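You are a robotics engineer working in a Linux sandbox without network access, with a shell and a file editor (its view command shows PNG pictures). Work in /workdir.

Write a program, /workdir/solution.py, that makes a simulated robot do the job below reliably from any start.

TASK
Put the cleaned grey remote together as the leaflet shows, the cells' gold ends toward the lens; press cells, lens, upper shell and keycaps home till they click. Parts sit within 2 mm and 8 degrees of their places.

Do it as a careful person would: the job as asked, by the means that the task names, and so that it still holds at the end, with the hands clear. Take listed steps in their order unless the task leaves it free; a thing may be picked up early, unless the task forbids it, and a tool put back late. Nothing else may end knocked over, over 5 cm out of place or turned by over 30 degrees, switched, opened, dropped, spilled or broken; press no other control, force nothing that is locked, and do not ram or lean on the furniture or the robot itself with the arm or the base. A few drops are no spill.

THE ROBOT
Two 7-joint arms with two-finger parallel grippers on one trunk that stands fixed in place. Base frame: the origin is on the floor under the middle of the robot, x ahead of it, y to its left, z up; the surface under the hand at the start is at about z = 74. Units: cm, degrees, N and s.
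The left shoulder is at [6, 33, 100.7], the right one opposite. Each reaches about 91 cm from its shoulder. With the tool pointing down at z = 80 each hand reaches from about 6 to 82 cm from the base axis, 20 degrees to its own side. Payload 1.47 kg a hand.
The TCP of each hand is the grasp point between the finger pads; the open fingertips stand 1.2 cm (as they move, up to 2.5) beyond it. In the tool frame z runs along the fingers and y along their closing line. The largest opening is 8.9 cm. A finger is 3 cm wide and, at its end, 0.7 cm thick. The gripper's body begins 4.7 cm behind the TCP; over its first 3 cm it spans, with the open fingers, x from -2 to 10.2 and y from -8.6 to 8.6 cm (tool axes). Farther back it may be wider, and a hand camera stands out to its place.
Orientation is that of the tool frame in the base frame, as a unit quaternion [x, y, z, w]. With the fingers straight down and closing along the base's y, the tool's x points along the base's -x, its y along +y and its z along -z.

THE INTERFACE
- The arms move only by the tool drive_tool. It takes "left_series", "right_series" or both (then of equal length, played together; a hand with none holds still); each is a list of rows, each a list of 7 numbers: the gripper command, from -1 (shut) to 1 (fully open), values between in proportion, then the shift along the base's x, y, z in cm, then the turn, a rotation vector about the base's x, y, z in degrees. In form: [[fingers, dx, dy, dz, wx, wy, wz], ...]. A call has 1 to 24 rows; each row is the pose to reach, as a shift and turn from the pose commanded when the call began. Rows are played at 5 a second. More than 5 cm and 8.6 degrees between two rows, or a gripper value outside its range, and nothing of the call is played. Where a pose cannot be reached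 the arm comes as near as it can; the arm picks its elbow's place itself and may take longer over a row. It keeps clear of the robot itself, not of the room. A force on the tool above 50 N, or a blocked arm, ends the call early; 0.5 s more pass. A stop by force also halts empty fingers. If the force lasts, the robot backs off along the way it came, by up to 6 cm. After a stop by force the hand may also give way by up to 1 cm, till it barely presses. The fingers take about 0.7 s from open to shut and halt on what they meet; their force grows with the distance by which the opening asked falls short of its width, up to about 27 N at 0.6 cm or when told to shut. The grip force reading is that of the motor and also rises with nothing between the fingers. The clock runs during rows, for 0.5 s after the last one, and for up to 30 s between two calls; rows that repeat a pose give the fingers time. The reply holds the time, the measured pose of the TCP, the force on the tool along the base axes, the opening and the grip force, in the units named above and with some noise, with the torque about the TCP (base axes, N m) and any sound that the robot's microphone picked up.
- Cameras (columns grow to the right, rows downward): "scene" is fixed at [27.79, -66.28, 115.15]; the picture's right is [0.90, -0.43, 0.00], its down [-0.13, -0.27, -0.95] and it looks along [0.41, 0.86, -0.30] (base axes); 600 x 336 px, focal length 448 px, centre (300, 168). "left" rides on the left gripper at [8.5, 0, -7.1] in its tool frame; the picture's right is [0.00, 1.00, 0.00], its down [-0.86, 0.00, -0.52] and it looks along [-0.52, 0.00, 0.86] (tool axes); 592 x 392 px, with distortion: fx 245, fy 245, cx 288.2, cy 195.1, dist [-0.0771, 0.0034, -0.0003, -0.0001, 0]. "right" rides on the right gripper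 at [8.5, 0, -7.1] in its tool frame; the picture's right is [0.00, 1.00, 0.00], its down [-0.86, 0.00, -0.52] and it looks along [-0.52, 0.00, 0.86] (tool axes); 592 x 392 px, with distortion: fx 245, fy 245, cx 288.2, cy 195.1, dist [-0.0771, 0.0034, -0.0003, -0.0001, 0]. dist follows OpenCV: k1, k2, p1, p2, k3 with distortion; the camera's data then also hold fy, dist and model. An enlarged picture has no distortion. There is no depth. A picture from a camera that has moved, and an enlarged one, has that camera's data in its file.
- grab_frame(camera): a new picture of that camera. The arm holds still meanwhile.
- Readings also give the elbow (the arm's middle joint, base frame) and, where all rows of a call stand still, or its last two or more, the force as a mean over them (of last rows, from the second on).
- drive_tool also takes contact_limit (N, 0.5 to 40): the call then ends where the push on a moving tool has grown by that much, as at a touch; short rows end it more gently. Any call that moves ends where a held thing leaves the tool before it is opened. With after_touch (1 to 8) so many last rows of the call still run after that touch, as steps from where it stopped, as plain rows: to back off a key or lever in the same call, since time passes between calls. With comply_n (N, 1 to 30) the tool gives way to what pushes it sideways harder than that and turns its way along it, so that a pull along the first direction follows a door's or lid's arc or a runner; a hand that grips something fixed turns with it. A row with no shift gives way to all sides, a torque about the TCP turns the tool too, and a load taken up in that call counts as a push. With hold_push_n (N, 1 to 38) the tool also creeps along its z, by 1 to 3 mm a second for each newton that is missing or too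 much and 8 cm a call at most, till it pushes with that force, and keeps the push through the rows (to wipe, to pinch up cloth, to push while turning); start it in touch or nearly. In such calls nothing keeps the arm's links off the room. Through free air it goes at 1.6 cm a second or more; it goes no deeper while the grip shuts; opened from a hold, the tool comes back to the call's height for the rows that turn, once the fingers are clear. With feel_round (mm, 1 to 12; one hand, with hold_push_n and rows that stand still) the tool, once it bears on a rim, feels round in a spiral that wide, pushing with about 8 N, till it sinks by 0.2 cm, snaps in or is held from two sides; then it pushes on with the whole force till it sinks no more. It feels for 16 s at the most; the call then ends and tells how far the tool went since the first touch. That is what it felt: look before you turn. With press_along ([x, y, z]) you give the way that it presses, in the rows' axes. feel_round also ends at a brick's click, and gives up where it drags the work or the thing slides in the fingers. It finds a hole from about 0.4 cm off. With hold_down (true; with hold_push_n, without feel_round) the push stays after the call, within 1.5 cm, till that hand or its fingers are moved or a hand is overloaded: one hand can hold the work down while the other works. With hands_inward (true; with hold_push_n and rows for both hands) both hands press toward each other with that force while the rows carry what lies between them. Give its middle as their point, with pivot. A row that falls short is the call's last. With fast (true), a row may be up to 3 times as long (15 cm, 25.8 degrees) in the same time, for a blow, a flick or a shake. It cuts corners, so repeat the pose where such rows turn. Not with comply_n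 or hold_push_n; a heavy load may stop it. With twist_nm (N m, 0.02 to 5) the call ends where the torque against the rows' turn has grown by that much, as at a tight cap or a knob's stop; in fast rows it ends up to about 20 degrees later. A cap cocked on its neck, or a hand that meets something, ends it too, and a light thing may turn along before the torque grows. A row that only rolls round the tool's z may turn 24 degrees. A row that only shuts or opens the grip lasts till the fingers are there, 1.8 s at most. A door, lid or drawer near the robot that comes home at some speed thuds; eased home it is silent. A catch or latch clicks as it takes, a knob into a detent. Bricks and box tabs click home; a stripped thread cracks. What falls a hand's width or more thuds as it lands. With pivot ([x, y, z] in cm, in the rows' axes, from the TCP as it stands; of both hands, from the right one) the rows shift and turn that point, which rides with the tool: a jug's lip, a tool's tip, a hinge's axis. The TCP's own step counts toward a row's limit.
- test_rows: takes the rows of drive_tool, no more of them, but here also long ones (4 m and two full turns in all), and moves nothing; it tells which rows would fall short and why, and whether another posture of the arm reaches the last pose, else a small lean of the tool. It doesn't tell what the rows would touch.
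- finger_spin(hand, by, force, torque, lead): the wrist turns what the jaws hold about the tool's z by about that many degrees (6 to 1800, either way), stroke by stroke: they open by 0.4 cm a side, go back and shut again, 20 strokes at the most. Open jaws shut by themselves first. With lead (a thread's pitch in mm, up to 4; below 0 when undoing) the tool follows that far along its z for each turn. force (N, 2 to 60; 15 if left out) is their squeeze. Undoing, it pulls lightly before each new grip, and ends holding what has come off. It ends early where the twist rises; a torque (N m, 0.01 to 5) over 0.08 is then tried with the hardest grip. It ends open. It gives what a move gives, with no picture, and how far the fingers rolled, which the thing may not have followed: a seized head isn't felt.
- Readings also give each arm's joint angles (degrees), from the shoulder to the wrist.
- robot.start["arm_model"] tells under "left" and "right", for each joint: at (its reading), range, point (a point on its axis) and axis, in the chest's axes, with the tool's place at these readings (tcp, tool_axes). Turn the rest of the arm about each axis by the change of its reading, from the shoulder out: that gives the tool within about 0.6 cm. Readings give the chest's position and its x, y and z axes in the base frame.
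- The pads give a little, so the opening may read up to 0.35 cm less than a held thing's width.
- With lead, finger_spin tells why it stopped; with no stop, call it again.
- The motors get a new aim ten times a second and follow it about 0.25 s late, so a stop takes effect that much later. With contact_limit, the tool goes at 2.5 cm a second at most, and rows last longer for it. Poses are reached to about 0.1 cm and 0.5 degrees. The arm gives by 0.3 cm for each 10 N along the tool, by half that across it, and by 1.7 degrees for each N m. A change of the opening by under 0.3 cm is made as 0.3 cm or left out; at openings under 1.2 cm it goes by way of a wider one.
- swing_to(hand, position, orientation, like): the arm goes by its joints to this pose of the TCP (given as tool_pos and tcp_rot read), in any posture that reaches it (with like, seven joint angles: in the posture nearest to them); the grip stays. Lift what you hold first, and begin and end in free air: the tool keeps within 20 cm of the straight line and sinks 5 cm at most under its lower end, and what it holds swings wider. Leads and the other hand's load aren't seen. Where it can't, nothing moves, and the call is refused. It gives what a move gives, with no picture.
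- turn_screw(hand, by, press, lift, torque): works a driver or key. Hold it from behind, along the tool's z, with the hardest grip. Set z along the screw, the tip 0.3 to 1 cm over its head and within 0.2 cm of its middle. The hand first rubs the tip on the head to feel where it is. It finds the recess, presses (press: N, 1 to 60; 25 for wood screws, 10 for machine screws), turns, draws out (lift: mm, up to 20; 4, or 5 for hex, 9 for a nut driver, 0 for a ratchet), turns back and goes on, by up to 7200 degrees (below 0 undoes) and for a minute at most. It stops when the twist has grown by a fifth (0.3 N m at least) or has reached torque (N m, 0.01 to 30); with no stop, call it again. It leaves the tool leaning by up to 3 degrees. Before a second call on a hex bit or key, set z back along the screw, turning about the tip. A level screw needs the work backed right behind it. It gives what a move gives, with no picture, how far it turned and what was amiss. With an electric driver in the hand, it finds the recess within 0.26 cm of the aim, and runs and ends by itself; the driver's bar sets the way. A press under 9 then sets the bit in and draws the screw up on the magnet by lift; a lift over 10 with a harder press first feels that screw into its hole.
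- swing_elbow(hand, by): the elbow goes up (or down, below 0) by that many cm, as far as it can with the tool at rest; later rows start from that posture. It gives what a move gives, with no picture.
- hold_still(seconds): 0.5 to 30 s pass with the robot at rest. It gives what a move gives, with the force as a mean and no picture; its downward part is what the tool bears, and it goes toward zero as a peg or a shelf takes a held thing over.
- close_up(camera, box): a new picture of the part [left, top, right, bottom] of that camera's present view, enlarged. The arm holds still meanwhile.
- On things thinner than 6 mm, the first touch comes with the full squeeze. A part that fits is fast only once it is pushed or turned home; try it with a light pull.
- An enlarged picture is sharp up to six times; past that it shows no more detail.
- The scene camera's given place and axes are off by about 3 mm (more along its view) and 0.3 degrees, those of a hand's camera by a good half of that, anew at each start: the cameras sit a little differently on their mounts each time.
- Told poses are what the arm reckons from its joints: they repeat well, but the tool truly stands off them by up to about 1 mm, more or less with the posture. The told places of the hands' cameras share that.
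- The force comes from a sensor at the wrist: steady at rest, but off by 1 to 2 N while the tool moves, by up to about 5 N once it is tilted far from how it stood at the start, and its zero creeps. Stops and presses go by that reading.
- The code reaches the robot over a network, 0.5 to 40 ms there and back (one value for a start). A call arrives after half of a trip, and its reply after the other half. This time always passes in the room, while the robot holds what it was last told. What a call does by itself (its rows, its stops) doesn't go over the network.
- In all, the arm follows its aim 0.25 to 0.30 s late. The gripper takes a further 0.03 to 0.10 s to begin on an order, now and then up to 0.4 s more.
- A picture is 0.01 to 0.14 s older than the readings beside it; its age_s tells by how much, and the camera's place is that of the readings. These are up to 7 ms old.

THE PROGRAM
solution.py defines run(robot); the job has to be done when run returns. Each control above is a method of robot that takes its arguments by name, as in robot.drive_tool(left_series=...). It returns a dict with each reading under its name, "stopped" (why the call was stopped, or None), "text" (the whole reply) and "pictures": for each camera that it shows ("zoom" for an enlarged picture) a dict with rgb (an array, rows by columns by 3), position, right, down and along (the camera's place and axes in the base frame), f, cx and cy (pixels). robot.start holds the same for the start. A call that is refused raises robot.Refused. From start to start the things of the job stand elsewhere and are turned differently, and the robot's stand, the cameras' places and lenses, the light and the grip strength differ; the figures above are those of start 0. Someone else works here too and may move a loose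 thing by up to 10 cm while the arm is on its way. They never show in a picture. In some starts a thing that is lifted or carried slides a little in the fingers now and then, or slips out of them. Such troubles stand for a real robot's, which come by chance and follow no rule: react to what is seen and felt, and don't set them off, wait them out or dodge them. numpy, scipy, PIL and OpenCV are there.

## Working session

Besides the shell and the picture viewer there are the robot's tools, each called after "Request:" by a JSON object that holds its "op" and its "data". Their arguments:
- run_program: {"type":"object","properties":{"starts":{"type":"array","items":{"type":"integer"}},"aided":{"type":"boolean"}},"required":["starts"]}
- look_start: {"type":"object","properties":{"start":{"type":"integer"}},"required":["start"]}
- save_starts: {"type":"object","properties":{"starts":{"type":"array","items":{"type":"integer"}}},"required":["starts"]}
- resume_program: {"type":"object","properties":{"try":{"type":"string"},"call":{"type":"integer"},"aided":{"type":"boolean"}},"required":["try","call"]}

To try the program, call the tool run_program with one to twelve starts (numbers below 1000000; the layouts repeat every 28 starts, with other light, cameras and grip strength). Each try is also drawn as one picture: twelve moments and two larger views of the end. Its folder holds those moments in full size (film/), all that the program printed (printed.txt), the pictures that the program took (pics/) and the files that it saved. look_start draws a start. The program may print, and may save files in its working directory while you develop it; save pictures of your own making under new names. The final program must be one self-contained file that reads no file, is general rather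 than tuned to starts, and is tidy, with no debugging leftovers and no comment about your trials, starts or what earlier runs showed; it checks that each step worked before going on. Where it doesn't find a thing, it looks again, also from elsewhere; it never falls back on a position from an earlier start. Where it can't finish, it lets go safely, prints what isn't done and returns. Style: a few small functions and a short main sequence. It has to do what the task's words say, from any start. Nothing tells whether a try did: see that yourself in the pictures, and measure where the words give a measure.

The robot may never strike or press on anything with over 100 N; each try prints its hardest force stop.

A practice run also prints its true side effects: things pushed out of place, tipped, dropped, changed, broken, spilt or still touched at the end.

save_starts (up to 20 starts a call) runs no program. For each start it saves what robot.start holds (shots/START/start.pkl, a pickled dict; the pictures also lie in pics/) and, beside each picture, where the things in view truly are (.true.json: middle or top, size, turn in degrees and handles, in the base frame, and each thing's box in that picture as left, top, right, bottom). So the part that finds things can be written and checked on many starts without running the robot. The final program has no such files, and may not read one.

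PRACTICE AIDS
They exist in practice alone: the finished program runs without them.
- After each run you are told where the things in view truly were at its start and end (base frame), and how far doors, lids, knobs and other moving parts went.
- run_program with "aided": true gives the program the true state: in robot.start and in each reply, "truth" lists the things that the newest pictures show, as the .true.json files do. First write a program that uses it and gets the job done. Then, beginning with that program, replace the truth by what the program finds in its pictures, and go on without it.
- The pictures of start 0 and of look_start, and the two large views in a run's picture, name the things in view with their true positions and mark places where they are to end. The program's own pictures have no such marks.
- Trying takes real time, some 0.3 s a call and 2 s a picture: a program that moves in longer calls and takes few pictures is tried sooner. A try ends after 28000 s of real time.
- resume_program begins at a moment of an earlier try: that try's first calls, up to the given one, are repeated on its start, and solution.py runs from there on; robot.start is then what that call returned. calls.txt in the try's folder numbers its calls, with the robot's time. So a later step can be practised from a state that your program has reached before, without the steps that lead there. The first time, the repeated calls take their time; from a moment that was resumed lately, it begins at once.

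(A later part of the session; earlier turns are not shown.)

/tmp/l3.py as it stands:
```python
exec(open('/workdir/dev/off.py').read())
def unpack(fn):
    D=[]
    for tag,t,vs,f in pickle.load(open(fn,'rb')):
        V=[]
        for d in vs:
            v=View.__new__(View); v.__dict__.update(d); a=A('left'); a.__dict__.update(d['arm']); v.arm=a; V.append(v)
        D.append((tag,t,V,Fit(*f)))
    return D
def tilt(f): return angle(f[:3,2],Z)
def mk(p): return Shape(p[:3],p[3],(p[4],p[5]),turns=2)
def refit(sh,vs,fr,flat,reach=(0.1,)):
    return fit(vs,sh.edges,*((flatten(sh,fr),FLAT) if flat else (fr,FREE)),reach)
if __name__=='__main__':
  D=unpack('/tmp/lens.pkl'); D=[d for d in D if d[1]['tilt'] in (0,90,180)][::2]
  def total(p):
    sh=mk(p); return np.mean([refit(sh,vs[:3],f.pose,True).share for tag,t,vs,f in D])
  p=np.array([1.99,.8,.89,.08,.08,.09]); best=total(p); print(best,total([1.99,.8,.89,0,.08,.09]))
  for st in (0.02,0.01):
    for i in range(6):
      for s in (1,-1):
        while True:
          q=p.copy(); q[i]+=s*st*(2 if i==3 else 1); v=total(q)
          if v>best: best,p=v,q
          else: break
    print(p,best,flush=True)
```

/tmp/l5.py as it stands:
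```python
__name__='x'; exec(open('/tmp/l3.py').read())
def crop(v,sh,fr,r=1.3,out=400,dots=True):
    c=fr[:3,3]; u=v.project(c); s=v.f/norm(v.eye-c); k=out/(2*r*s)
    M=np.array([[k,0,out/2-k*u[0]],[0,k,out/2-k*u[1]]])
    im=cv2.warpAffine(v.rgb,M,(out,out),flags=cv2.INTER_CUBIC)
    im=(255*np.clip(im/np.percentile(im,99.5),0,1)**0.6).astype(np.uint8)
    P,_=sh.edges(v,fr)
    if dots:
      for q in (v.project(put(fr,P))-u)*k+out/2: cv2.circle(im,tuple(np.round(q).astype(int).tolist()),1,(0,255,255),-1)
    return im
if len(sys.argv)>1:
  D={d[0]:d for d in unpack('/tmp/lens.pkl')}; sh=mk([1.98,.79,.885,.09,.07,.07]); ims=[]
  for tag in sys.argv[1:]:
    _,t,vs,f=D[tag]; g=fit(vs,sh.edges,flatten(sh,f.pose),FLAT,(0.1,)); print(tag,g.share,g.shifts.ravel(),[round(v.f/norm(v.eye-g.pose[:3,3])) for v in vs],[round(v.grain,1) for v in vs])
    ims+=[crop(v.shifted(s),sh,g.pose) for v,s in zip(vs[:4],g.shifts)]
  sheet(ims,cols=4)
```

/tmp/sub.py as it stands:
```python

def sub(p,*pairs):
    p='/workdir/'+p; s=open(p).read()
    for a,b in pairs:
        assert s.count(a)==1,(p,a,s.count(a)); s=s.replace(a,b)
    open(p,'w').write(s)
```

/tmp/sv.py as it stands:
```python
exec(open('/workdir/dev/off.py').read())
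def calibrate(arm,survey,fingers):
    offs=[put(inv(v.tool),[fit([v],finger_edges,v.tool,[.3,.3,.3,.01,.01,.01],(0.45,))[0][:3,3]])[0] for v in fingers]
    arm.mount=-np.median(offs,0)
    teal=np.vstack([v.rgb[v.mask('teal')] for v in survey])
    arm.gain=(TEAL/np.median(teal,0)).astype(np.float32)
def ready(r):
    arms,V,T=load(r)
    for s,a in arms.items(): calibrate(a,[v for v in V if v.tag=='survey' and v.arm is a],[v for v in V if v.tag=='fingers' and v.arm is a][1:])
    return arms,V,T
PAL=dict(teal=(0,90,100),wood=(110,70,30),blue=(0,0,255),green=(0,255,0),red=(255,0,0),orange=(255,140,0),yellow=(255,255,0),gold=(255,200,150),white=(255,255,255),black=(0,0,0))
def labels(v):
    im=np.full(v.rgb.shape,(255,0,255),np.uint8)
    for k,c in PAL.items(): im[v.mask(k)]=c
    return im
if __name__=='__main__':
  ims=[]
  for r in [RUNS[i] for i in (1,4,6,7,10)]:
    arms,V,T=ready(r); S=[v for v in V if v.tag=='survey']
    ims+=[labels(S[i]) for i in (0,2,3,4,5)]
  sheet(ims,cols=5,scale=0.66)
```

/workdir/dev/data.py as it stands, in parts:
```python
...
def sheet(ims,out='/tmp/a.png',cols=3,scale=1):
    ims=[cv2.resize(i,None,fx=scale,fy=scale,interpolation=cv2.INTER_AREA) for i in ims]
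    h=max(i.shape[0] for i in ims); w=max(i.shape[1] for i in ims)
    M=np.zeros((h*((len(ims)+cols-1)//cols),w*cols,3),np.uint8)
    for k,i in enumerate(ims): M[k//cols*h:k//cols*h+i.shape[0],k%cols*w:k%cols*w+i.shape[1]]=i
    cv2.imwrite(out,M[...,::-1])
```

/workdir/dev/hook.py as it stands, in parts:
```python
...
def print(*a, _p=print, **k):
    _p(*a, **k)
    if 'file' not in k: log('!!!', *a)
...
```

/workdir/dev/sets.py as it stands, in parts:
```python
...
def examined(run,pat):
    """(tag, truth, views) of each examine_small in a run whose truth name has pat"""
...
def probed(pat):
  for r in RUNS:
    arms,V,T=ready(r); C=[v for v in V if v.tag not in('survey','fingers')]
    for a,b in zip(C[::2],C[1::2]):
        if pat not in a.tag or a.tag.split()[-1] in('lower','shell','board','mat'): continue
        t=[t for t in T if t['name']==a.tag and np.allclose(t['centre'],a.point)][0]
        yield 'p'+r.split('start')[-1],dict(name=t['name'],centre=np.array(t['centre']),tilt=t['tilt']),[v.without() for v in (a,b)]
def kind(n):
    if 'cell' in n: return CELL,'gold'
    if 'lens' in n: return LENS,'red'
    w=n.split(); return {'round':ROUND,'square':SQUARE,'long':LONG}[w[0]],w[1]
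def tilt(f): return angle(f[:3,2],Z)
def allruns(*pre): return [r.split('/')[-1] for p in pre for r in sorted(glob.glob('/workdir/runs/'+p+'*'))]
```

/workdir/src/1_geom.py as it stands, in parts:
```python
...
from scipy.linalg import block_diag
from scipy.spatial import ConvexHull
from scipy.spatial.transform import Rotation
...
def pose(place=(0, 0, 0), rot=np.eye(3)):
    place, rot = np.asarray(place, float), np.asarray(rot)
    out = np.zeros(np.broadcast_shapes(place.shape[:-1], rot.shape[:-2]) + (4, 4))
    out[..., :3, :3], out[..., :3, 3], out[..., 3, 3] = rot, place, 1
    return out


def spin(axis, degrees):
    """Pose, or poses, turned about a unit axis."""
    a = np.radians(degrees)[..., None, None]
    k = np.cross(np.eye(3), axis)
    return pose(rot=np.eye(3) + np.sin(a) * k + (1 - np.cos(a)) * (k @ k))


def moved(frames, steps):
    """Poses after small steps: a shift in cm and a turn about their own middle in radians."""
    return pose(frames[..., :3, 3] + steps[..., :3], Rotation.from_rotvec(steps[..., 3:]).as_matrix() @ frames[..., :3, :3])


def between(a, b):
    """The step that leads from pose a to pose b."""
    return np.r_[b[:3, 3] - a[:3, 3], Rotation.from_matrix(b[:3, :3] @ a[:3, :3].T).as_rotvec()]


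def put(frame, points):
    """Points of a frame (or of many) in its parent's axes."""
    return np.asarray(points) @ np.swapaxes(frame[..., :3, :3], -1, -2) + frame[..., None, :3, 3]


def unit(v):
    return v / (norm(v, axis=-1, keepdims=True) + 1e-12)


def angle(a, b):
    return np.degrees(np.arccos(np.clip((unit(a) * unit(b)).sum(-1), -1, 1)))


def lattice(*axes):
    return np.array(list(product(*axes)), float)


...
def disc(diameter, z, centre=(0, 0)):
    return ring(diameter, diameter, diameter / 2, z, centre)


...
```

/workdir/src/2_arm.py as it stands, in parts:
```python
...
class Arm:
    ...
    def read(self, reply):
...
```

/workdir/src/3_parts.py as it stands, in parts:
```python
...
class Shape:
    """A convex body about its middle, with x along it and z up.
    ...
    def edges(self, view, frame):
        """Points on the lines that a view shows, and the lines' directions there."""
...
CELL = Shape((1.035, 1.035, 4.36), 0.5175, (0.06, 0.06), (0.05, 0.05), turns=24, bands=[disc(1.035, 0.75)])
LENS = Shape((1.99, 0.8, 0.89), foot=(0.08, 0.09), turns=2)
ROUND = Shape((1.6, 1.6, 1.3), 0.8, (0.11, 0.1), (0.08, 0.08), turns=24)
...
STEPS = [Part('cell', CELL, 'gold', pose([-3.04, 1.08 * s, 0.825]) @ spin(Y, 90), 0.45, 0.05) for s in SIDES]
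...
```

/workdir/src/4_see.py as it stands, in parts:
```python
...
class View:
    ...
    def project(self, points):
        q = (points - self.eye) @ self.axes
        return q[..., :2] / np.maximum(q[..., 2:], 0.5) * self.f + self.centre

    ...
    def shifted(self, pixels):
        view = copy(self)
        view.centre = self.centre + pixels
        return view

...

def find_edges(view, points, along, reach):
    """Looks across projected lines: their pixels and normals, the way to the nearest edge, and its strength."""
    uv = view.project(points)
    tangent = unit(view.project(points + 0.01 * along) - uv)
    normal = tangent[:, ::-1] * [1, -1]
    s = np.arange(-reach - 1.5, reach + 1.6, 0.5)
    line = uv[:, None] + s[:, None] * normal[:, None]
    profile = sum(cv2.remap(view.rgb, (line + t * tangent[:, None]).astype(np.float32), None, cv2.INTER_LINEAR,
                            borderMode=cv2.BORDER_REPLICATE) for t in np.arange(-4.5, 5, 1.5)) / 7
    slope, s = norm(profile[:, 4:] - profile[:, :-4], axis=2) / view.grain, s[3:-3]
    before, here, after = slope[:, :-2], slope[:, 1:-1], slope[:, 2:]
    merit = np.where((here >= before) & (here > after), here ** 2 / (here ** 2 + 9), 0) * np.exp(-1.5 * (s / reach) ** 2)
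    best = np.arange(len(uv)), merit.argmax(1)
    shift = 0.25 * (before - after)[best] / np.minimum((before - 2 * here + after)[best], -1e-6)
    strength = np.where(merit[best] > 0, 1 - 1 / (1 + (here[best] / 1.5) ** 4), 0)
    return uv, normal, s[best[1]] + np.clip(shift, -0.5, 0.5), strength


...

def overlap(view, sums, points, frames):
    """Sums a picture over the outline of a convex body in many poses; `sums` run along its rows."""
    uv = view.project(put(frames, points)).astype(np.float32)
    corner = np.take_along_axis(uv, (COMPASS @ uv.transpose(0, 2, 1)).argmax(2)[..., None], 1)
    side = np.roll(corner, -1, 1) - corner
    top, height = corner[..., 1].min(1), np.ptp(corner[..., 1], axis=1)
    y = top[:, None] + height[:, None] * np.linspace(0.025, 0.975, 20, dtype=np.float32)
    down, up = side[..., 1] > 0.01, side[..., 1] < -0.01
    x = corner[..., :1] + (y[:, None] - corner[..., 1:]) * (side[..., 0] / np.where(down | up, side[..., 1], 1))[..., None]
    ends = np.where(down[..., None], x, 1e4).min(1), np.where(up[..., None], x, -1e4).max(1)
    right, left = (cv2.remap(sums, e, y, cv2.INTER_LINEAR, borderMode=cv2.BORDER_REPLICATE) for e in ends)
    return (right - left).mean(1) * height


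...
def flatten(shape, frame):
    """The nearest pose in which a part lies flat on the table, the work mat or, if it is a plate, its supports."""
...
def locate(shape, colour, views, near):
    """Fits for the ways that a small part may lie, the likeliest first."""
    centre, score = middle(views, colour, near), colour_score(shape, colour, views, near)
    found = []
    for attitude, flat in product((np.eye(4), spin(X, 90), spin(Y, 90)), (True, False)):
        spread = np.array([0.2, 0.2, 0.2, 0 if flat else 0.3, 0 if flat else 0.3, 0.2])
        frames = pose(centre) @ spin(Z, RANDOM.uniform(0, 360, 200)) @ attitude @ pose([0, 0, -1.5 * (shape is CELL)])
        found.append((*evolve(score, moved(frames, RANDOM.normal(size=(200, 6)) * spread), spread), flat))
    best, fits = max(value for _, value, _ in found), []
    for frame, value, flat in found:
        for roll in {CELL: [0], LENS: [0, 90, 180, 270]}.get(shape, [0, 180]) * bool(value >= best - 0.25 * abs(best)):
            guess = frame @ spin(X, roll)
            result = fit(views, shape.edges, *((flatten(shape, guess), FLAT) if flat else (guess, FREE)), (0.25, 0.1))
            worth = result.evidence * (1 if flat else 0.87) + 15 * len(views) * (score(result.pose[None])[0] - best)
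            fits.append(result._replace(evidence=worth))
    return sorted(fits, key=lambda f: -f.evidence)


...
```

View /tmp/a.png

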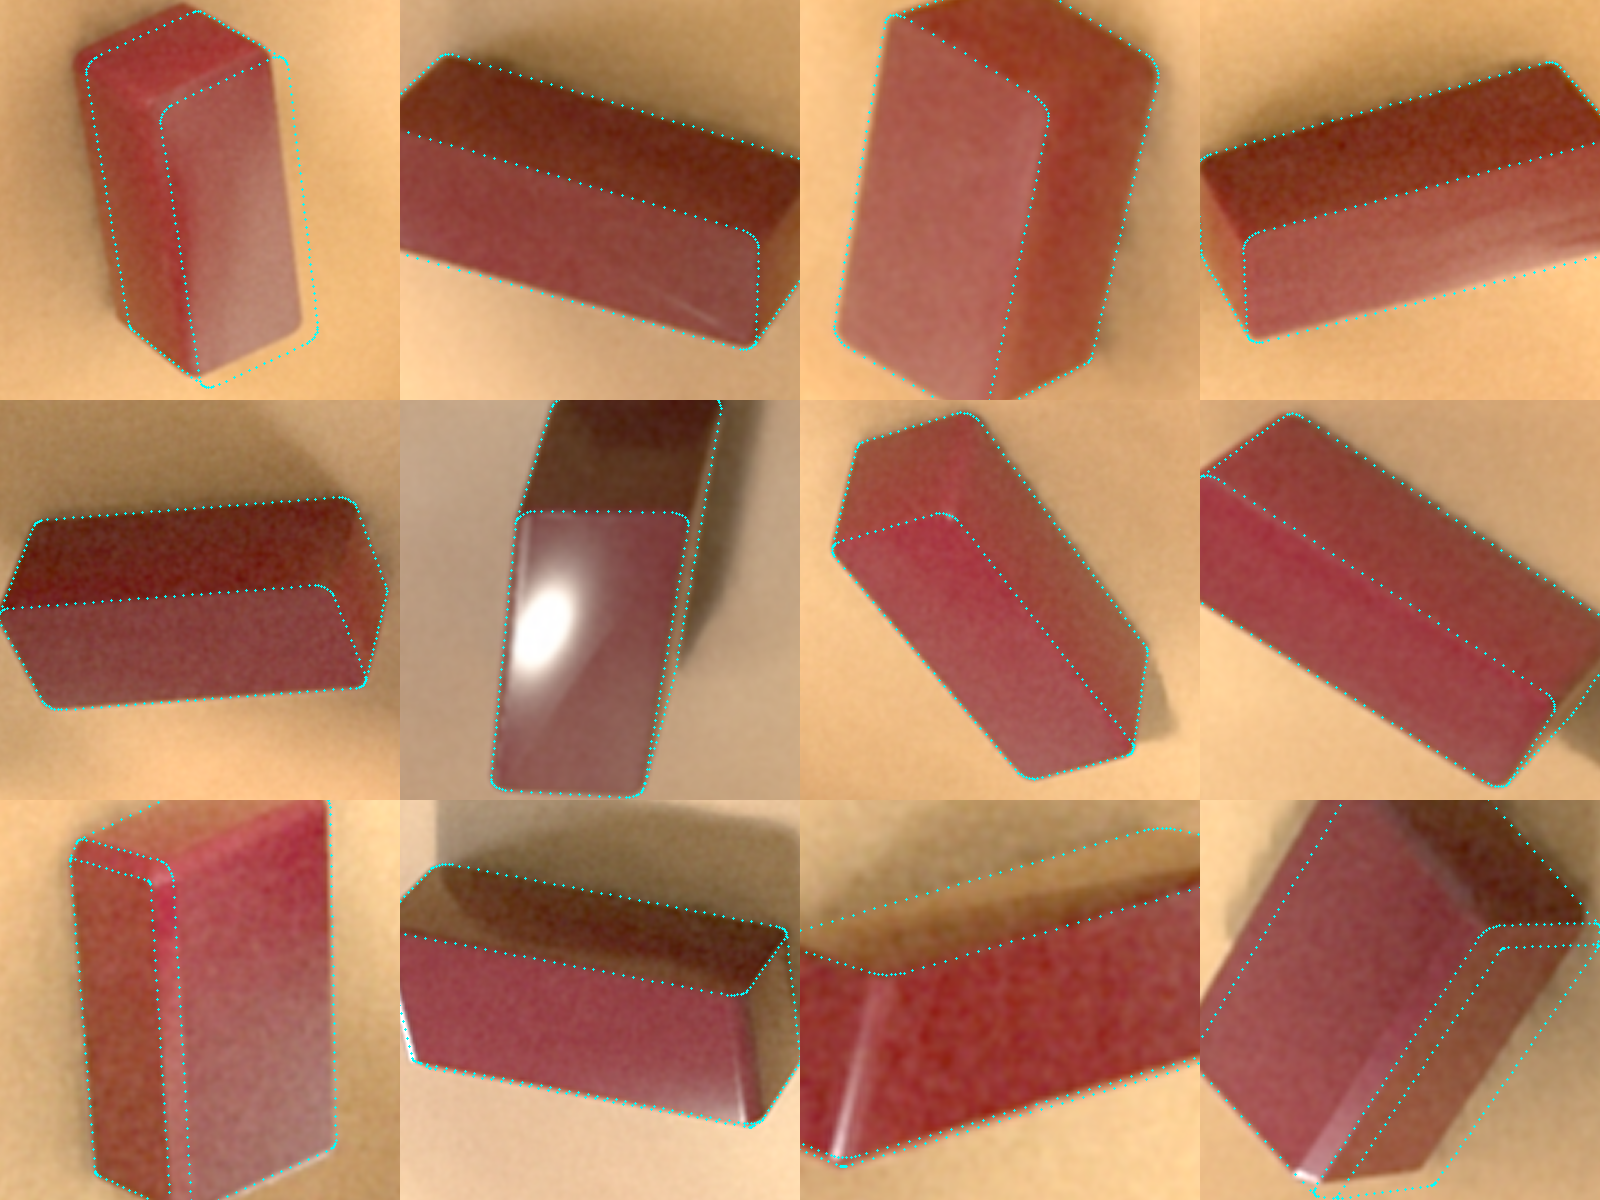

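```bash
cd /workdir && cp -r src /tmp/src_019 && cat > /tmp/e.py <<'E'
exec(open('/tmp/sub.py').read())
s=open('/workdir/src/4_see.py').read()
a=s.index('def find_edges'); b=s.index('def overlap')
new='''def across(view, edges, frame, reach):
    """Looks across a model's lines in a picture. Per point: how a step of the frame and a shift of the picture
    move it across its line, the length that it stands for, and the contrast at each half pixel up to `reach`."""
    points, along = edges(view, frame)
    points, along = put(frame, points), along @ frame[:3, :3].T
    pixel = np.clip(view.project(points), 0, np.array(view.clear.shape[::-1]) - 1).astype(int)
    shown = view.clear[pixel[:, 1], pixel[:, 0]] > 0
    length = norm(np.cross(along, unit(points - view.eye)), axis=1) * shown
    shown[0] = True
    points, along, uv = points[shown], along[shown], view.project(points[shown])
    tangent = unit(view.project(points + 0.01 * along) - uv)
    normal = tangent[:, ::-1] * [1, -1]
    line = uv[:, None] + np.arange(-reach - 1.5, reach + 1.6, 0.5)[:, None] * normal[:, None]
    profile = sum(cv2.remap(view.rgb, (line + t * tangent[:, None]).astype(np.float32), None, cv2.INTER_LINEAR,
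                            borderMode=cv2.BORDER_REPLICATE) for t in np.arange(-4.5, 5, 1.5)) / 7
    gradient = np.stack([((view.project(points + 0.001 * a) - uv) * normal).sum(1) / 0.001 for a in (X, Y, Z)], 1)
    return (np.c_[gradient, np.cross(points - frame[:3, 3], gradient), normal], length[shown],
            norm(profile[:, 4:] - profile[:, :-4], axis=2) / view.grain)


def peaks(contrast):
    before, here, after = contrast[:, :-2], contrast[:, 1:-1], contrast[:, 2:]
    return np.where((here >= before) & (here > after), here ** 2 / (here ** 2 + 9), 0)


def vote(view, edges, frame, reach):
    """The shift of a picture, up to `reach` pixels, that brings most of a model's lines onto edges."""
    gradient, length, contrast = across(view, edges, frame, reach)
    merit = gaussian_filter1d(peaks(contrast), 3) * length[:, None]
    shifts = lattice(*[np.arange(-reach, reach + 1, 1 + reach // 16)] * 2)
    shifts = shifts[norm(shifts, axis=1) <= reach]
    votes = merit[np.arange(len(merit)), np.round(2 * (shifts @ gradient[:, 6:].T + reach)).astype(int)].sum(1)
    return shifts[(votes * (1 - 0.2 * (shifts ** 2).sum(1) / reach ** 2)).argmax()]


def match(view, edges, frame, reach):
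    """Per point of a model's lines: its gradient, the way to the nearest edge, that edge's strength, and its length."""
    gradient, length, contrast = across(view, edges, frame, reach)
    s = np.arange(-reach, reach + 0.1, 0.5)
    merit = peaks(contrast) * np.exp(-1.5 * (s / reach) ** 2)
    rows, best = np.arange(len(merit)), merit.argmax(1)
    before, here, after = (contrast[rows, best + k] for k in range(3))
    offset = s[best] + np.clip(0.25 * (before - after) / np.minimum(before - 2 * here + after, -1e-6), -0.5, 0.5)
    return np.c_[gradient, offset, (merit[rows, best] > 0) * (1 - 1 / (1 + (here / 1.5) ** 4)), length]


Fit = namedtuple('Fit', 'pose share evidence shifts')
FLAT, FREE = [0.2, 0.2, 0.005, 0.02, 0.02, 5], [0.2, 0.2, 0.2, 8, 8, 8]       # spreads for `fit`


def fit(views, edges, guess, spread, reaches=(0.25,)):
    """Draws a model's lines onto the edges in the views, from up to `reach` cm away.

    `spread` tells how far the pose is likely to be from the guess (three shifts, three turns).
    Several views may each be a little out of place, as the arms are.
    """
    frame, n = guess, len(views)
    scales = np.array([view.f / norm(view.eye - frame[:3, 3]) for view in views])
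    prior = np.r_[spread[:3], np.radians(spread[3:]), np.repeat(scales * (0.05 if n > 1 else 1e-4), 2)] ** -2.0
    for reach, share in product(reaches, [1, 0.6, 0.45, 0.3, 0.15, 0, 0]):
        pixels = np.maximum(3, np.round(reach * share * scales))
        if share == 1:
            shifts = np.array([vote(view, edges, frame, r) for view, r in zip(views, pixels)])
            continue
        found = [match(view.shifted(s), edges, frame, r) for view, s, r in zip(views, shifts, pixels)]
        offset, strength, length = np.vstack(found)[:, 8:].T
        gradient = np.c_[np.vstack(found)[:, :6], block_diag(*[f[:, 6:8] for f in found])]
        soft, step = np.repeat(pixels, [len(f) for f in found]) / 3, np.zeros(6 + 2 * n)
        for k in (2, 1.3, 1):
            weight = 0.2 * strength * length / (1 + ((offset - gradient @ step) / (k * soft)) ** 2) ** 2
            step = np.linalg.solve(gradient.T * weight @ gradient + np.diag(prior), gradient.T @ (weight * offset)
                                   + prior * np.r_[between(frame, guess), -shifts.ravel()])
        frame, shifts = moved(frame, step[:6]), shifts + step[6:].reshape(n, 2)
    seen = strength * np.exp(-((offset - gradient @ step) / 1.2) ** 2)
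    return Fit(frame, seen @ length / (length.sum() + 10), (seen - 0.3) @ length, shifts)


'''
open('/workdir/src/4_see.py','w').write(s[:a]+new+s[b:])
sub('src/1_geom.py',('from scipy.spatial import ConvexHull','from scipy.ndimage import gaussian_filter1d\nfrom scipy.spatial import ConvexHull'))
E
python3 /tmp/e.py; cat > /tmp/l6.py <<'E'
__name__='x'; exec(open('/tmp/l3.py').read())
D=unpack('/tmp/lens.pkl'); sh=mk(eval(sys.argv[1]))
R=[]
for tag,t,vs,f in D:
  for nv in sorted({2,len(vs)}):
    flat=t['tilt'] in (0,90,180); row=[]
    for roll in (0,90,180,270):
        g=f.pose@spin(X,roll); r=fit(vs[:nv],sh.edges,*((flatten(sh,g),FLAT) if flat else (g,FREE)),(0.25,0.15))
        L=r.evidence/(r.share-0.3) if abs(r.share-.3)>1e-3 else 0
        # recover sums: S=share*(L+10), ev=S-0.3L
        L=(r.evidence-10*r.share)/(r.share-0.3); S=r.share*(L+10); row.append((S,L))
    R.append((tag,t['tilt'],nv,np.array(row)))
for tag,tl,nv,row in R:
    print(tag.ljust(8),tl,nv,'share',(row[:,0]/row[:,1]).round(2),*[(lambda e:(e[0]-e[1:]).round().astype(int))(row[:,0]-p*row[:,1]) for p in (.3,.45,.6)])
E
time python3 /tmp/l6.py [1.98,.79,.885,.09,.07,.07]
```

```text
5:421    0.0 2 share [0.78 0.59 0.65 0.59] [ 37 -19  36] [49  7 49] [61 33 61]
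5:421    0.0 5 share [0.76 0.52 0.6  0.53] [152  10 131] [173  64 160] [195 117 188]
106:120  0.0 2 share [0.83 0.43 0.66 0.47] [113  -3  98] [122  20 108] [132  43 119]
106:120  0.0 5 share [0.8  0.5  0.67 0.48] [195 -53 210] [221   9 238] [247  70 266]
106:145  90.0 2 share [0.8  0.61 0.65 0.7 ] [47 62 69] [61 60 58] [74 59 47]
106:145  90.0 3 share [0.79 0.44 0.65 0.65] [176  81 115] [194  79  99] [212  77  83]
106:186  0.0 2 share [0.79 0.52 0.67 0.46] [ 69 -20  91] [ 79   4 104] [ 88  29 116]
106:186  0.0 5 share [0.79 0.51 0.64 0.46] [177 -24 221] [202  34 250] [226  92 279]
110:119  0.0 2 share [0.76 0.48 0.61 0.45] [75 -6 85] [85 19 95] [ 95  43 105]
110:119  0.0 4 share [0.8  0.51 0.63 0.51] [151  -1 155] [173  48 174] [195  96 194]
110:141  90.0 2 share [0.76 0.64 0.53 0.5 ] [66 83 76] [57 84 91] [ 48  85 106]
110:174  0.0 2 share [0.7  0.43 0.56 0.57] [73  3 22] [85 27 32] [96 51 41]
110:174  0.0 5 share [0.68 0.48 0.58 0.5 ] [120 -40  98] [146  20 125] [172  80 152]
84:129   0.0 2 share [0.78 0.45 0.59 0.49] [91  7 74] [101  32  85] [110  58  96]
84:129   0.0 5 share [0.77 0.49 0.6  0.52] [179  22 147] [200  76 175] [221 131 203]
84:153   90.0 2 share [0.8  0.58 0.66 0.7 ] [59 52 62] [71 51 52] [83 51 42]
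84:153   90.0 3 share [0.84 0.59 0.65 0.7 ] [ 98 100 116] [120 102 101] [141 104  87]
84:182   0.0 2 share [0.78 0.48 0.62 0.55] [78  0 53] [90 24 63] [101  48  73]
84:182   0.0 4 share [0.79 0.52 0.6  0.52] [127  17 129] [148  63 151] [170 109 172]
87:152   180.0 2 share [0.77 0.72 0.75 0.6 ] [ 64  78 101] [49 54 88] [34 31 76]
87:178   90.0 2 share [0.81 0.67 0.68 0.53] [77 45 83] [67 46 98] [ 57  47 113]
87:178   90.0 4 share [0.77 0.61 0.62 0.5 ] [157 109 166] [137 110 192] [117 111 218]
87:201   0.0 2 share [0.82 0.31 0.45 0.29] [157  89 164] [168 114 175] [180 139 187]
87:228   90.0 2 share [0.87 0.57 0.7  0.69] [73 59 80] [86 58 72] [99 58 63]
87:257   0.0 2 share [0.84 0.47 0.59 0.57] [92 26 59] [102  48  67] [112  70  75]
87:257   0.0 5 share [0.79 0.5  0.6  0.55] [173  33 134] [198  87 157] [224 140 181]
87:289   0.0 2 share [0.81 0.61 0.63 0.46] [41  7 94] [ 51  29 105] [ 60  51 117]
87:289   0.0 5 share [0.73 0.56 0.57 0.51] [ 97  26 132] [119  80 161] [141 134 189]
87:313   90.0 2 share [0.87 0.58 0.66 0.68] [83 77 98] [98 79 87] [113  80  77]
87:313   90.0 3 share [0.85 0.52 0.64 0.6 ] [152 116 169] [174 118 154] [196 120 139]
87:345   0.0 2 share [0.8  0.49 0.57 0.51] [82 29 75] [91 53 84] [101  77  94]
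87:345   0.0 5 share [0.81 0.59 0.6  0.53] [136  49 175] [156 106 204] [175 162 233]
87:374   0.0 2 share [0.73 0.48 0.53 0.49] [60 29 61] [72 51 70] [84 73 79]
87:374   0.0 5 share [0.72 0.49 0.52 0.48] [146  63 148] [172 121 175] [198 180 202]
87:400   90.0 2 share [0.33 0.51 0.51 0.69] [ -91  -72 -111] [ -78  -72 -123] [ -64  -71 -134]
97:117   47.0 2 share [0.89 0.63 0.61 0.61] [66 50 66] [70 63 73] [73 76 79]
97:117   47.0 3 share [0.87 0.62 0.64 0.66] [89 53 77] [99 73 84] [109  94  90]
97:141   0.0 2 share [0.87 0.61 0.71 0.63] [ 58 -19  51] [70  6 62] [82 32 74]
97:141   0.0 5 share [0.78 0.52 0.59 0.54] [160  37 140] [187  96 166] [215 155 191]
97:164   90.0 2 share [0.85 0.67 0.62 0.55] [92 84 87] [ 82  85 102] [ 71  87 116]
97:164   90.0 3 share [0.84 0.66 0.61 0.56] [138 123 123] [123 125 144] [108 127 165]
97:193   0.0 2 share [0.76 0.42 0.65 0.58] [ 97 -26  39] [109  -1  49] [121  24  59]
97:193   0.0 5 share [0.79 0.49 0.64 0.53] [191 -16 164] [219  39 184] [247  95 203]
p30      0 2 share [0.83 0.56 0.5  0.57] [65 67 60] [74 91 69] [ 84 115  79]
p31      180 2 share [0.67 0.65 0.73 0.56] [53 51 84] [36 23 67] [19 -4 49]
p36      0 2 share [0.78 0.43 0.58 0.49] [98 14 77] [107  39  86] [116  64  95]
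p38      0 2 share [0.83 0.53 0.56 0.51] [77 37 87] [87 62 96] [ 96  87 105]
p39      90 2 share [0.67 0.5  0.51 0.57] [44 42 24] [44 42 25] [45 42 25]
p41      48 2 share [0.85 0.6  0.67 0.67] [70 12 35] [70 27 42] [70 43 49]
p45      51 2 share [0.8  0.55 0.69 0.56] [80 39 85] [83 38 84] [87 37 82]
p46      90 2 share [0.71 0.46 0.68 0.59] [57 11 48] [81 10 45] [104  10  42]
p49      47 2 share [0.83 0.57 0.62 0.59] [74 25 55] [74 40 62] [74 56 70]
p51      90 2 share [0.77 0.67 0.59 0.46] [ 63  71 100] [ 53  71 117] [ 43  71 134]
p54      0 2 share [0.83 0.5  0.56 0.47] [87 37 98] [ 98  63 108] [110  90 118]
p56      0 2 share [0.86 0.57 0.55 0.55] [67 47 71] [79 75 84] [ 91 102  96]
real	0m16.572s
user	0m16.511s
sys	0m0.228s
```

```bash
cd /workdir && cat > /tmp/e.py <<'E'
exec(open('/tmp/sub.py').read())
sub('src/3_parts.py',("LENS = Shape((1.99, 0.8, 0.89), foot=(0.08, 0.09), turns=2)","LENS = Shape((1.98, 0.79, 0.885), 0.09, (0.07, 0.07), turns=2)"))
sub('src/4_see.py',("(seen - 0.3) @ length","(seen - 0.5) @ length"),
("worth = result.evidence * (1 if flat else 0.87) + 15 * len(views) * (score(result.pose[None])[0] - best)","worth = result.evidence + len(views) * (15 * (score(result.pose[None])[0] - best) - 7 * (not flat))"),
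("(flatten(shape, guess), FLAT) if flat else (guess, FREE)), (0.25, 0.1))","(flatten(shape, guess), FLAT) if flat else (guess, FREE)), (0.25, 0.15))"))
E
python3 /tmp/e.py; cat > /tmp/l7.py <<'E'
exec(open('/workdir/dev/sets.py').read())
part=int(sys.argv[1])
D=[c for r in allruns('018','019') for c in examined(r,'')]+list(probed(''))
out=[]
for i,(tag,t,vs) in enumerate(D):
    if i%2!=part or t['name'].split()[-1] in('lower','shell','board','mat'): continue
    sh,col=kind(t['name']); t0=time.time()
    shapes=list(dict.fromkeys(p.shape for p in STEPS if p.colour==col and not p.shape.big))
    F=sorted([(f,s) for s in shapes for f in locate(s,col,vs[:2],t['centre']+[.1,.1,0])],key=lambda p:-p[0].evidence)
    f,s=F[0]; riv=[(round(f.evidence-g.evidence),round(tilt(g.pose))) for g,u in F if u is not s or angle(g.pose[:3,2],f.pose[:3,2])>30]
    e=f.pose[:3,3]-t['centre']; bad=s is not sh or (abs(tilt(f.pose)-t['tilt'])>5 and sh is not CELL) or abs(e).max()>0.2
    print(t['name'][:14].ljust(14),tag.ljust(8),t['tilt'],round(tilt(f.pose)),'q %.2f'%f.share,riv[:1],e.round(2),'%.1fs'%(time.time()-t0),'BAD'*int(bad),flush=True)
    good=[g for g,u in F if u is sh and (sh is CELL or abs(tilt(g.pose)-t['tilt'])<12)]
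    if good: out.append((tag,t,[v.__dict__|{'arm':v.arm.__dict__} for v in vs[:2]],tuple(good[0])))
pickle.dump(out,open(f'/tmp/all{part}.pkl','wb'))
E
(OMP_NUM_THREADS=1 python3 /tmp/l7.py 0 > /tmp/o0 2>&1 & OMP_NUM_THREADS=1 python3 /tmp/l7.py 1 > /tmp/o1 2>&1; wait); cat /tmp/o0 /tmp/o1 | wc -l; cat /tmp/o0 /tmp/o1 | sort | python3 -c "
import sys,re,collections,numpy as np
S=collections.defaultdict(list)
for l in sys.stdin:
    m=re.search(r'q (\S+) \[(?:\((-?\d+))?',l)
    if not m: print(l,end=''); continue
    q=float(m[1]); g=int(m[2] or 999); S[l[:14]].append((q,g))
    if 'BAD' in l or q<0.6 or g<20: print(l,end='')
for k,v in S.items(): v=np.array(v); print(k,len(v),np.percentile(v[:,0],[10,50]).round(2),np.percentile(v[:,1],[10,50]).round())
"
```

```text
209
black and gold 5:193    13.0 104 q 0.34 [] [2.91 0.74 1.12] 0.8s BAD
black and gold 5:230    13.0 61 q 0.36 [(66, 90)] [ 2.32 -0.95 -0.55] 1.0s BAD
black and gold 5:301    13.0 82 q 0.58 [] [-0.55 -0.43  0.67] 1.0s BAD
black and gold 5:44     108.0 89 q 0.74 [] [-0.06 -0.14  0.21] 0.9s BAD
black and gold 87:117   45.0 90 q 0.63 [] [0.06 0.22 0.02] 0.9s BAD
black and gold p51      21 111 q 0.82 [] [0.1  0.05 0.2 ] 1.1s BAD
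dark red lens  106:186  0.0 0 q 0.77 [(9, 180)] [-0.21 -0.01  0.04] 2.4s BAD
dark red lens  110:119  0.0 1 q 0.78 [(15, 179)] [-0.03 -0.09  0.07] 2.4s 
dark red lens  110:174  0.0 1 q 0.73 [(19, 179)] [-0.02 -0.06  0.05] 2.6s 
dark red lens  5:421    0.0 0 q 0.76 [(16, 180)] [-0.   -0.05  0.04] 2.3s 
dark red lens  87:201   0.0 0 q 0.85 [(8, 180)] [-0.01  0.11  0.17] 2.6s 
dark red lens  87:289   0.0 0 q 0.79 [(19, 179)] [0.11 0.   0.04] 2.5s 
dark red lens  97:117   47.0 53 q 0.72 [(23, 89)] [-0.12  0.12 -0.26] 2.6s BAD
dark red lens  97:141   0.0 0 q 0.84 [(14, 180)] [-0.1  -0.05  0.04] 2.3s 
dark red lens  97:193   0.0 0 q 0.74 [(9, 180)] [-0.02  0.07  0.04] 2.6s 
dark red lens  p31      180 180 q 0.66 [(15, 0)] [ 0.02 -0.09  0.04] 2.4s 
dark red lens  p39      90 90 q 0.62 [(22, 90)] [ 0.13 -0.32 -0.01] 2.0s BAD
dark red lens  p41      48 49 q 0.82 [(34, 130)] [-0.09 -0.08 -0.24] 2.5s BAD
dark red lens  p43      90 53 q 0.33 [(3, 48)] [-0.16 -0.53 -0.53] 1.1s BAD
dark red lens  p45      51 62 q 0.42 [(6, 107)] [ 0.04 -0.22 -0.14] 2.0s BAD
long blue keyc p31      0 1 q 0.64 [(44, 179)] [ 0.04 -0.06  0.21] 1.0s BAD
long green key p30      180 0 q 0.73 [(73, 180)] [ 0.07 -0.03  0.07] 0.9s BAD
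long green key p31      90 90 q 0.83 [(110, 89)] [-0.02 -0.28 -0.28] 0.9s BAD
long green key p38      90 90 q 0.78 [(76, 91)] [ 0.06 -0.04 -0.27] 1.0s BAD
round black ke p30      0 36 q 0.30 [(1, 99)] [ 0.49  0.27 -0.11] 1.1s BAD
round black ke p51      0 0 q 0.59 [(72, 180)] [ 0.16 -0.03  0.05] 1.2s 
round red keyc p51      0 0 q 0.83 [(84, 180)] [0.09 0.05 0.22] 2.6s BAD
round white ke p30      0 0 q 0.90 [(100, 180)] [ 0.09 -0.03  0.24] 1.2s BAD
round white ke p30      90 90 q 0.88 [(51, 90)] [ 0.03 -0.07  0.2 ] 1.0s BAD
round white ke p51      0 0 q 0.90 [(101, 180)] [0.09 0.03 0.27] 1.2s BAD
square orange  p41      0 9 q 0.68 [(24, 85)] [-0.14 -0.01 -0.07] 1.0s BAD
square yellow  p31      0 0 q 0.68 [(16, 180)] [ 0.01 -0.04  0.06] 1.0s 
square yellow  p39      0 180 q 0.63 [(10, 1)] [ 0.06 -0.07  0.06] 1.1s BAD
square yellow  p49      0 0 q 0.72 [(13, 179)] [ 0.08 -0.08  0.06] 1.1s 
black and gold 53 [0.66 0.74] [999. 999.]
dark red lens  37 [0.69 0.78] [ 9. 34.]
long blue keyc 14 [0.7  0.75] [32. 50.]
long green key 14 [0.66 0.78] [40. 74.]
round black ke 14 [0.62 0.8 ] [61. 98.]
round red keyc 19 [0.75 0.86] [71. 86.]
round white ke 30 [0.82 0.87] [71. 96.]
square orange  14 [0.7  0.74] [36. 47.]
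square yellow  14 [0.69 0.76] [14. 28.]
```

```bash
cd /workdir && cat > /tmp/l8.py <<'E'
argv=__import__('sys').argv[:]; __import__('sys').argv[1:]=[]
exec(open('/tmp/l5.py').read()); exec(open('/workdir/dev/sets.py').read())
RUNS0=RUNS; ims=[]
for a in argv[1:]:
    r,pat=a.split(':'); RUNS=[x for x in RUNS0 if x.endswith('start'+r)]
    for tag,t,vs in probed(pat):
        sh,col=kind(t['name']); F=locate(sh,col,vs,t['centre']+[.1,.1,0]); f=F[0]; print(a,t,round(tilt(f.pose)),f.share)
        ims+=[crop(v.shifted(s),sh,f.pose,0.7+0.4*sh.size.max()) for v,s in zip(vs,f.shifts)]
sheet(ims,cols=4)
E
python3 /tmp/l8.py 30:green 39:yellow 43:lens 45:lens "30:round black" 39:lens
```

```text
30:green {'name': 'long green keycap', 'centre': array([ 69.8, -23.8,  74.6]), 'tilt': 180} 0 0.7286026644354993
39:yellow {'name': 'square yellow keycap', 'centre': array([54. , -3. , 75.5]), 'tilt': 0} 180 0.6271478448946054
43:lens {'name': 'dark red lens', 'centre': array([ 46.5, -22.3,  74.4]), 'tilt': 90} 48 0.3661359944861866
45:lens {'name': 'dark red lens', 'centre': array([ 49.5, -18.5,  75. ]), 'tilt': 51} 51 0.7738508484018969
30:round black {'name': 'round black keycap', 'centre': array([64. , -6.5, 75.5]), 'tilt': 0} 90 0.23444092236447103
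39:lens {'name': 'dark red lens', 'centre': array([ 70.1, -20.1,  75. ]), 'tilt': 90} 90 0.6201738574032558
```

View /tmp/a.png

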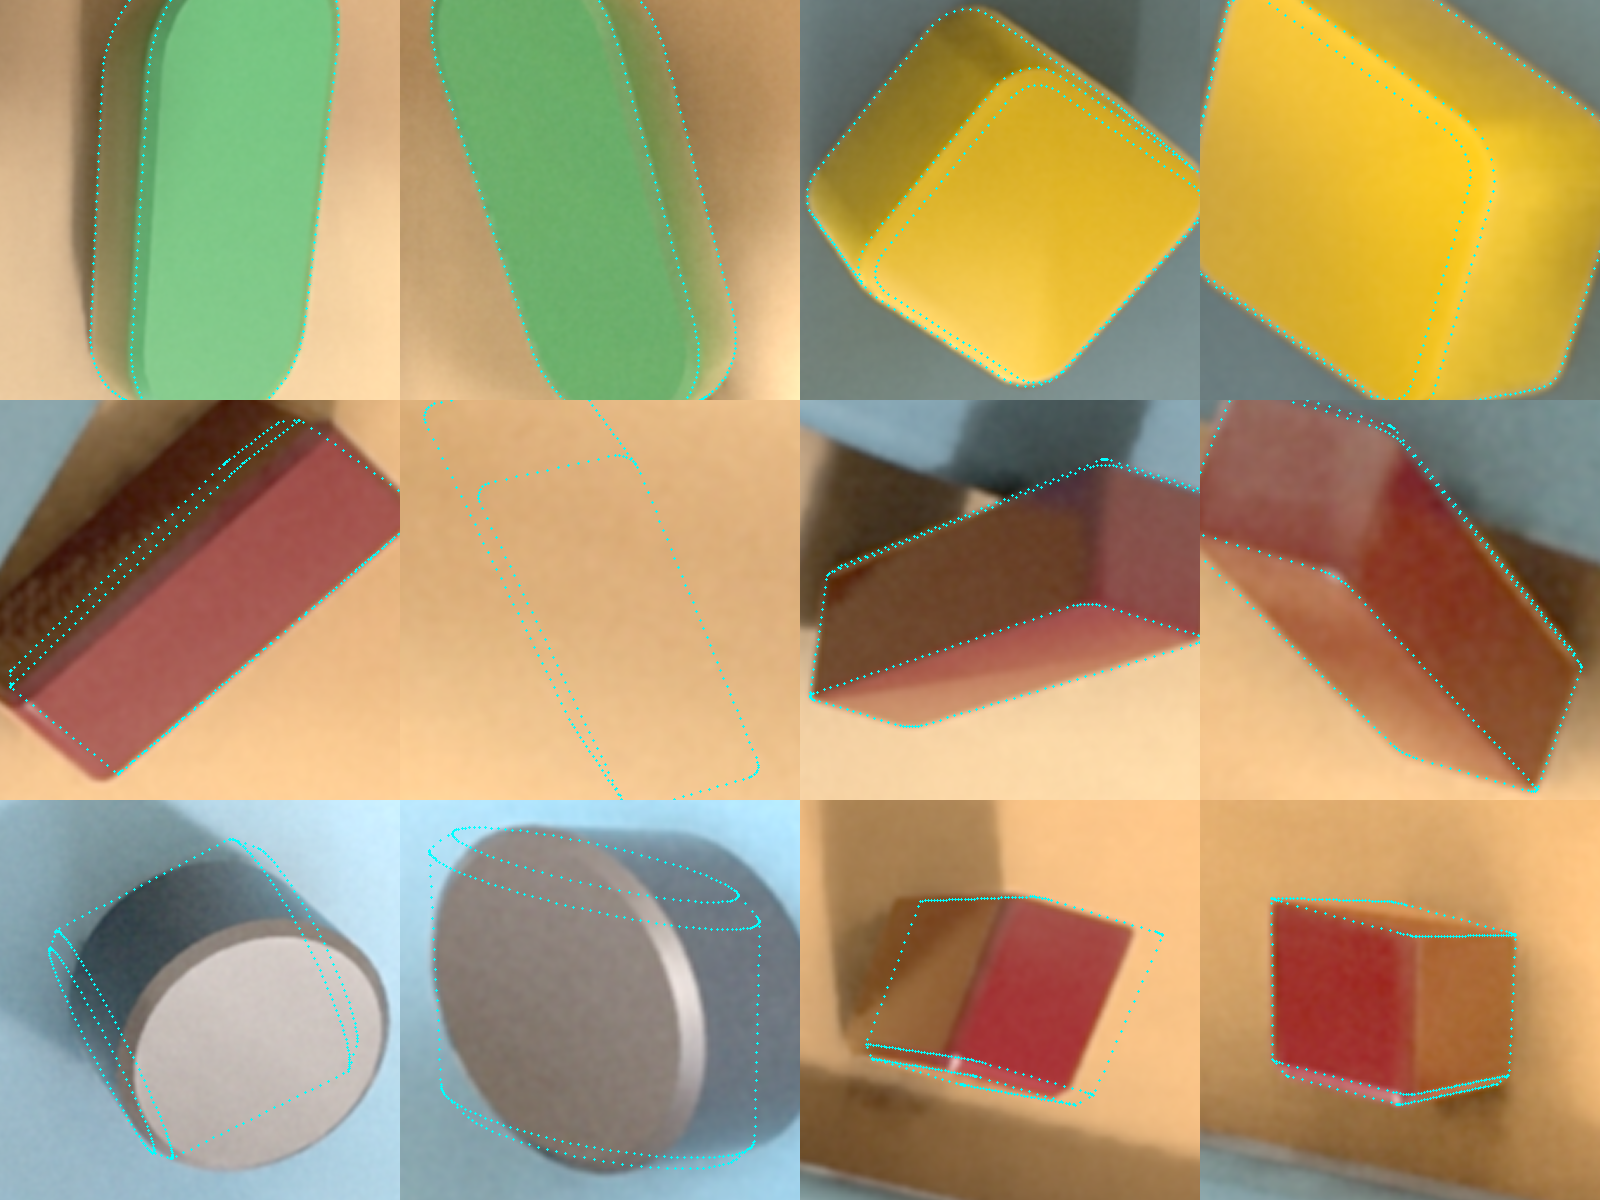

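```bash
cd /workdir && cat > /tmp/l9.py <<'E'
__name__='x'; exec(open('/tmp/l3.py').read())
from scipy.optimize import minimize
D=unpack('/tmp/all0.pkl')+unpack('/tmp/all1.pkl')
M={'long':(lambda p:Shape(p[:3],p[1]/2-1e-4,(p[3],p[4]),turns=2),[3.57,1.47,1.34,.1,.1]),
   'square':(lambda p:Shape((p[0],p[0],p[1]),p[2],(p[3],p[4]),turns=4),[1.57,1.32,.25,.1,.1]),
   'round':(lambda p:Shape((p[0],p[0],p[1]),p[0]/2,(p[2],p[3]),(p[4],p[5]),turns=24),[1.6,1.3,.11,.1,.08,.08]),
   'black and':(lambda p:Shape((p[0],p[0],p[1]),p[0]/2,(p[2],p[2]),(p[3],p[3]),turns=24,bands=[disc(p[0],p[4])]),[1.035,4.36,.06,.05,.75])}
for k in sys.argv[1:]:
  mkk,p=M[k]; p=np.array(p)
  E=[d for d in D if d[1]['name'].startswith(k) and d[3].share>0.4]
  odd=[d for d in E if d[1]['tilt'] in (90,180)][:7] if k!='black and' else []; up=[d for d in E if d[1]['tilt']==0 or k=='black and' and abs(tilt(d[3].pose)-90)<2][::2][:9]
  print(k,[(d[0],d[1]['tilt']) for d in odd],len(up))
  def each(p):
    sh=mkk(p); return np.array([fit(vs,sh.edges,flatten(sh,f.pose),FLAT,(0.2,)).share for tag,t,vs,f in odd+up])
  r=minimize(lambda p:-each(p).mean(),p,method='Nelder-Mead',options=dict(initial_simplex=np.vstack([p,p+np.diag(np.where(p>1,-.015,.02))]),maxfev=110))
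  print(each(p).round(2),'\n',each(r.x).round(2),'\n',r.x,r.fun,flush=True)
E
export OMP_NUM_THREADS=1; (python3 /tmp/l9.py long round > /tmp/o0 2>&1 & python3 /tmp/l9.py square 'black and' > /tmp/o1 2>&1; wait); cat /tmp/o0 /tmp/o1
```

```text
long [('p30', 180), ('p31', 90), ('p38', 90)] 9
[0.49 0.53 0.7  0.75 0.64 0.73 0.53 0.71 0.59 0.68 0.75 0.71] 
 [0.51 0.77 0.86 0.87 0.66 0.73 0.64 0.69 0.6  0.57 0.66 0.83] 
 [3.567 1.463 1.306 0.087 0.105] -0.6987182975348033
round [('p43', 180), ('p30', 90), ('p41', 90)] 9
[0.85 0.71 0.84 0.87 0.87 0.79 0.67 0.86 0.82 0.82 0.88 0.87] 
 [0.93 0.81 0.77 0.87 0.88 0.84 0.72 0.87 0.8  0.81 0.89 0.91] 
 [1.607 1.307 0.102 0.099 0.08  0.09 ] -0.8409288135507934
square [] 9
[0.73 0.67 0.74 0.75 0.7  0.76 0.77 0.8  0.66] 
 [0.76 0.75 0.73 0.78 0.68 0.76 0.79 0.78 0.69] 
 [1.555 1.341 0.224 0.123 0.108] -0.7485210695162485
black and [] 9
[0.71 0.76 0.63 0.71 0.45 0.77 0.68 0.7  0.72] 
 [0.73 0.77 0.62 0.73 0.54 0.8  0.66 0.74 0.67] 
 [1.049 4.346 0.059 0.033 0.746] -0.6954820171640911
```

```bash
cd /workdir && cat > /tmp/l10.py <<'E'
exec(open('/tmp/l5.py').read())
D=unpack('/tmp/all0.pkl')+unpack('/tmp/all1.pkl')
ims=[]
for sh in (Shape((3.567,1.463,1.306),.7314,(.087,.105),turns=2),Shape((3.6,1.5,1.28),.7499,(.1,.1),(.02,1.17),turns=2)):
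  for tag,t,vs,f in D:
    if tag in('p30',) and t['name'].startswith('long'):
      for roll in (0,180):
        for sp in (FLAT,FREE):
          g=fit(vs,sh.edges,flatten(sh,f.pose@spin(X,roll)),sp,(0.25,.15)); print(t['name'],t['tilt'],round(tilt(g.pose)),round(g.share,2),round(g.evidence),g.shifts.ravel(),g.pose[:3,3]-t['centre'])
          if roll==0 and sp is FLAT and 'green' in t['name']: ims+=[crop(v.shifted(s),sh,g.pose,2.2,700) for v,s in zip(vs,g.shifts)]
sheet(ims,cols=2)
E
python3 /tmp/l10.py
```

```text
long green keycap 180 180 0.51 14 [ 1.621  0.46  -1.446  3.369] [ 0.065 -0.026  0.054]
long green keycap 180 180 0.67 121 [-1.764 -0.157  1.411  0.879] [ 0.043 -0.033  0.275]
long green keycap 180 0 0.64 63 [ 0.058  2.525 -0.111  3.801] [ 0.091 -0.023  0.055]
long green keycap 180 0 0.77 121 [-1.364 -0.162  1.686  0.959] [ 0.044 -0.027  0.177]
long blue keycap 0 0 0.66 77 [-2.046  4.953  1.631  5.973] [ 0.12  -0.034  0.055]
long blue keycap 0 0 0.77 120 [-0.488  0.629  1.213  0.32 ] [ 0.083 -0.054  0.19 ]
long blue keycap 0 180 0.36 -92 [-1.733  5.895  2.046  3.988] [0.079 0.016 0.055]
long blue keycap 0 180 0.61 79 [ 1.148 -0.2   -0.096 -0.662] [ 0.091 -0.048  0.354]
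long green keycap 180 180 0.66 114 [ 2.1    3.946 -1.897  5.218] [ 0.104 -0.017  0.044]
long green keycap 180 180 0.8 208 [-0.457 -0.766  0.071  0.384] [ 0.034 -0.035  0.209]
long green keycap 180 0 0.59 42 [ 1.198  2.432 -1.522  3.52 ] [ 0.089 -0.026  0.042]
long green keycap 180 1 0.7 89 [-0.23   0.008  1.191  1.2  ] [ 0.045 -0.021  0.166]
long blue keycap 0 0 0.73 105 [-1.764  5.97   2.745  6.866] [ 0.114 -0.027  0.043]
long blue keycap 0 0 0.84 152 [-0.905  1.214  2.519  1.397] [ 0.081 -0.046  0.177]
long blue keycap 0 180 0.33 -114 [-6.39   7.15   4.551  8.703] [ 0.113 -0.045  0.042]
long blue keycap 0 178 0.5 7 [ 0.531  0.698  0.519 -0.507] [ 0.095 -0.062  0.302]
```

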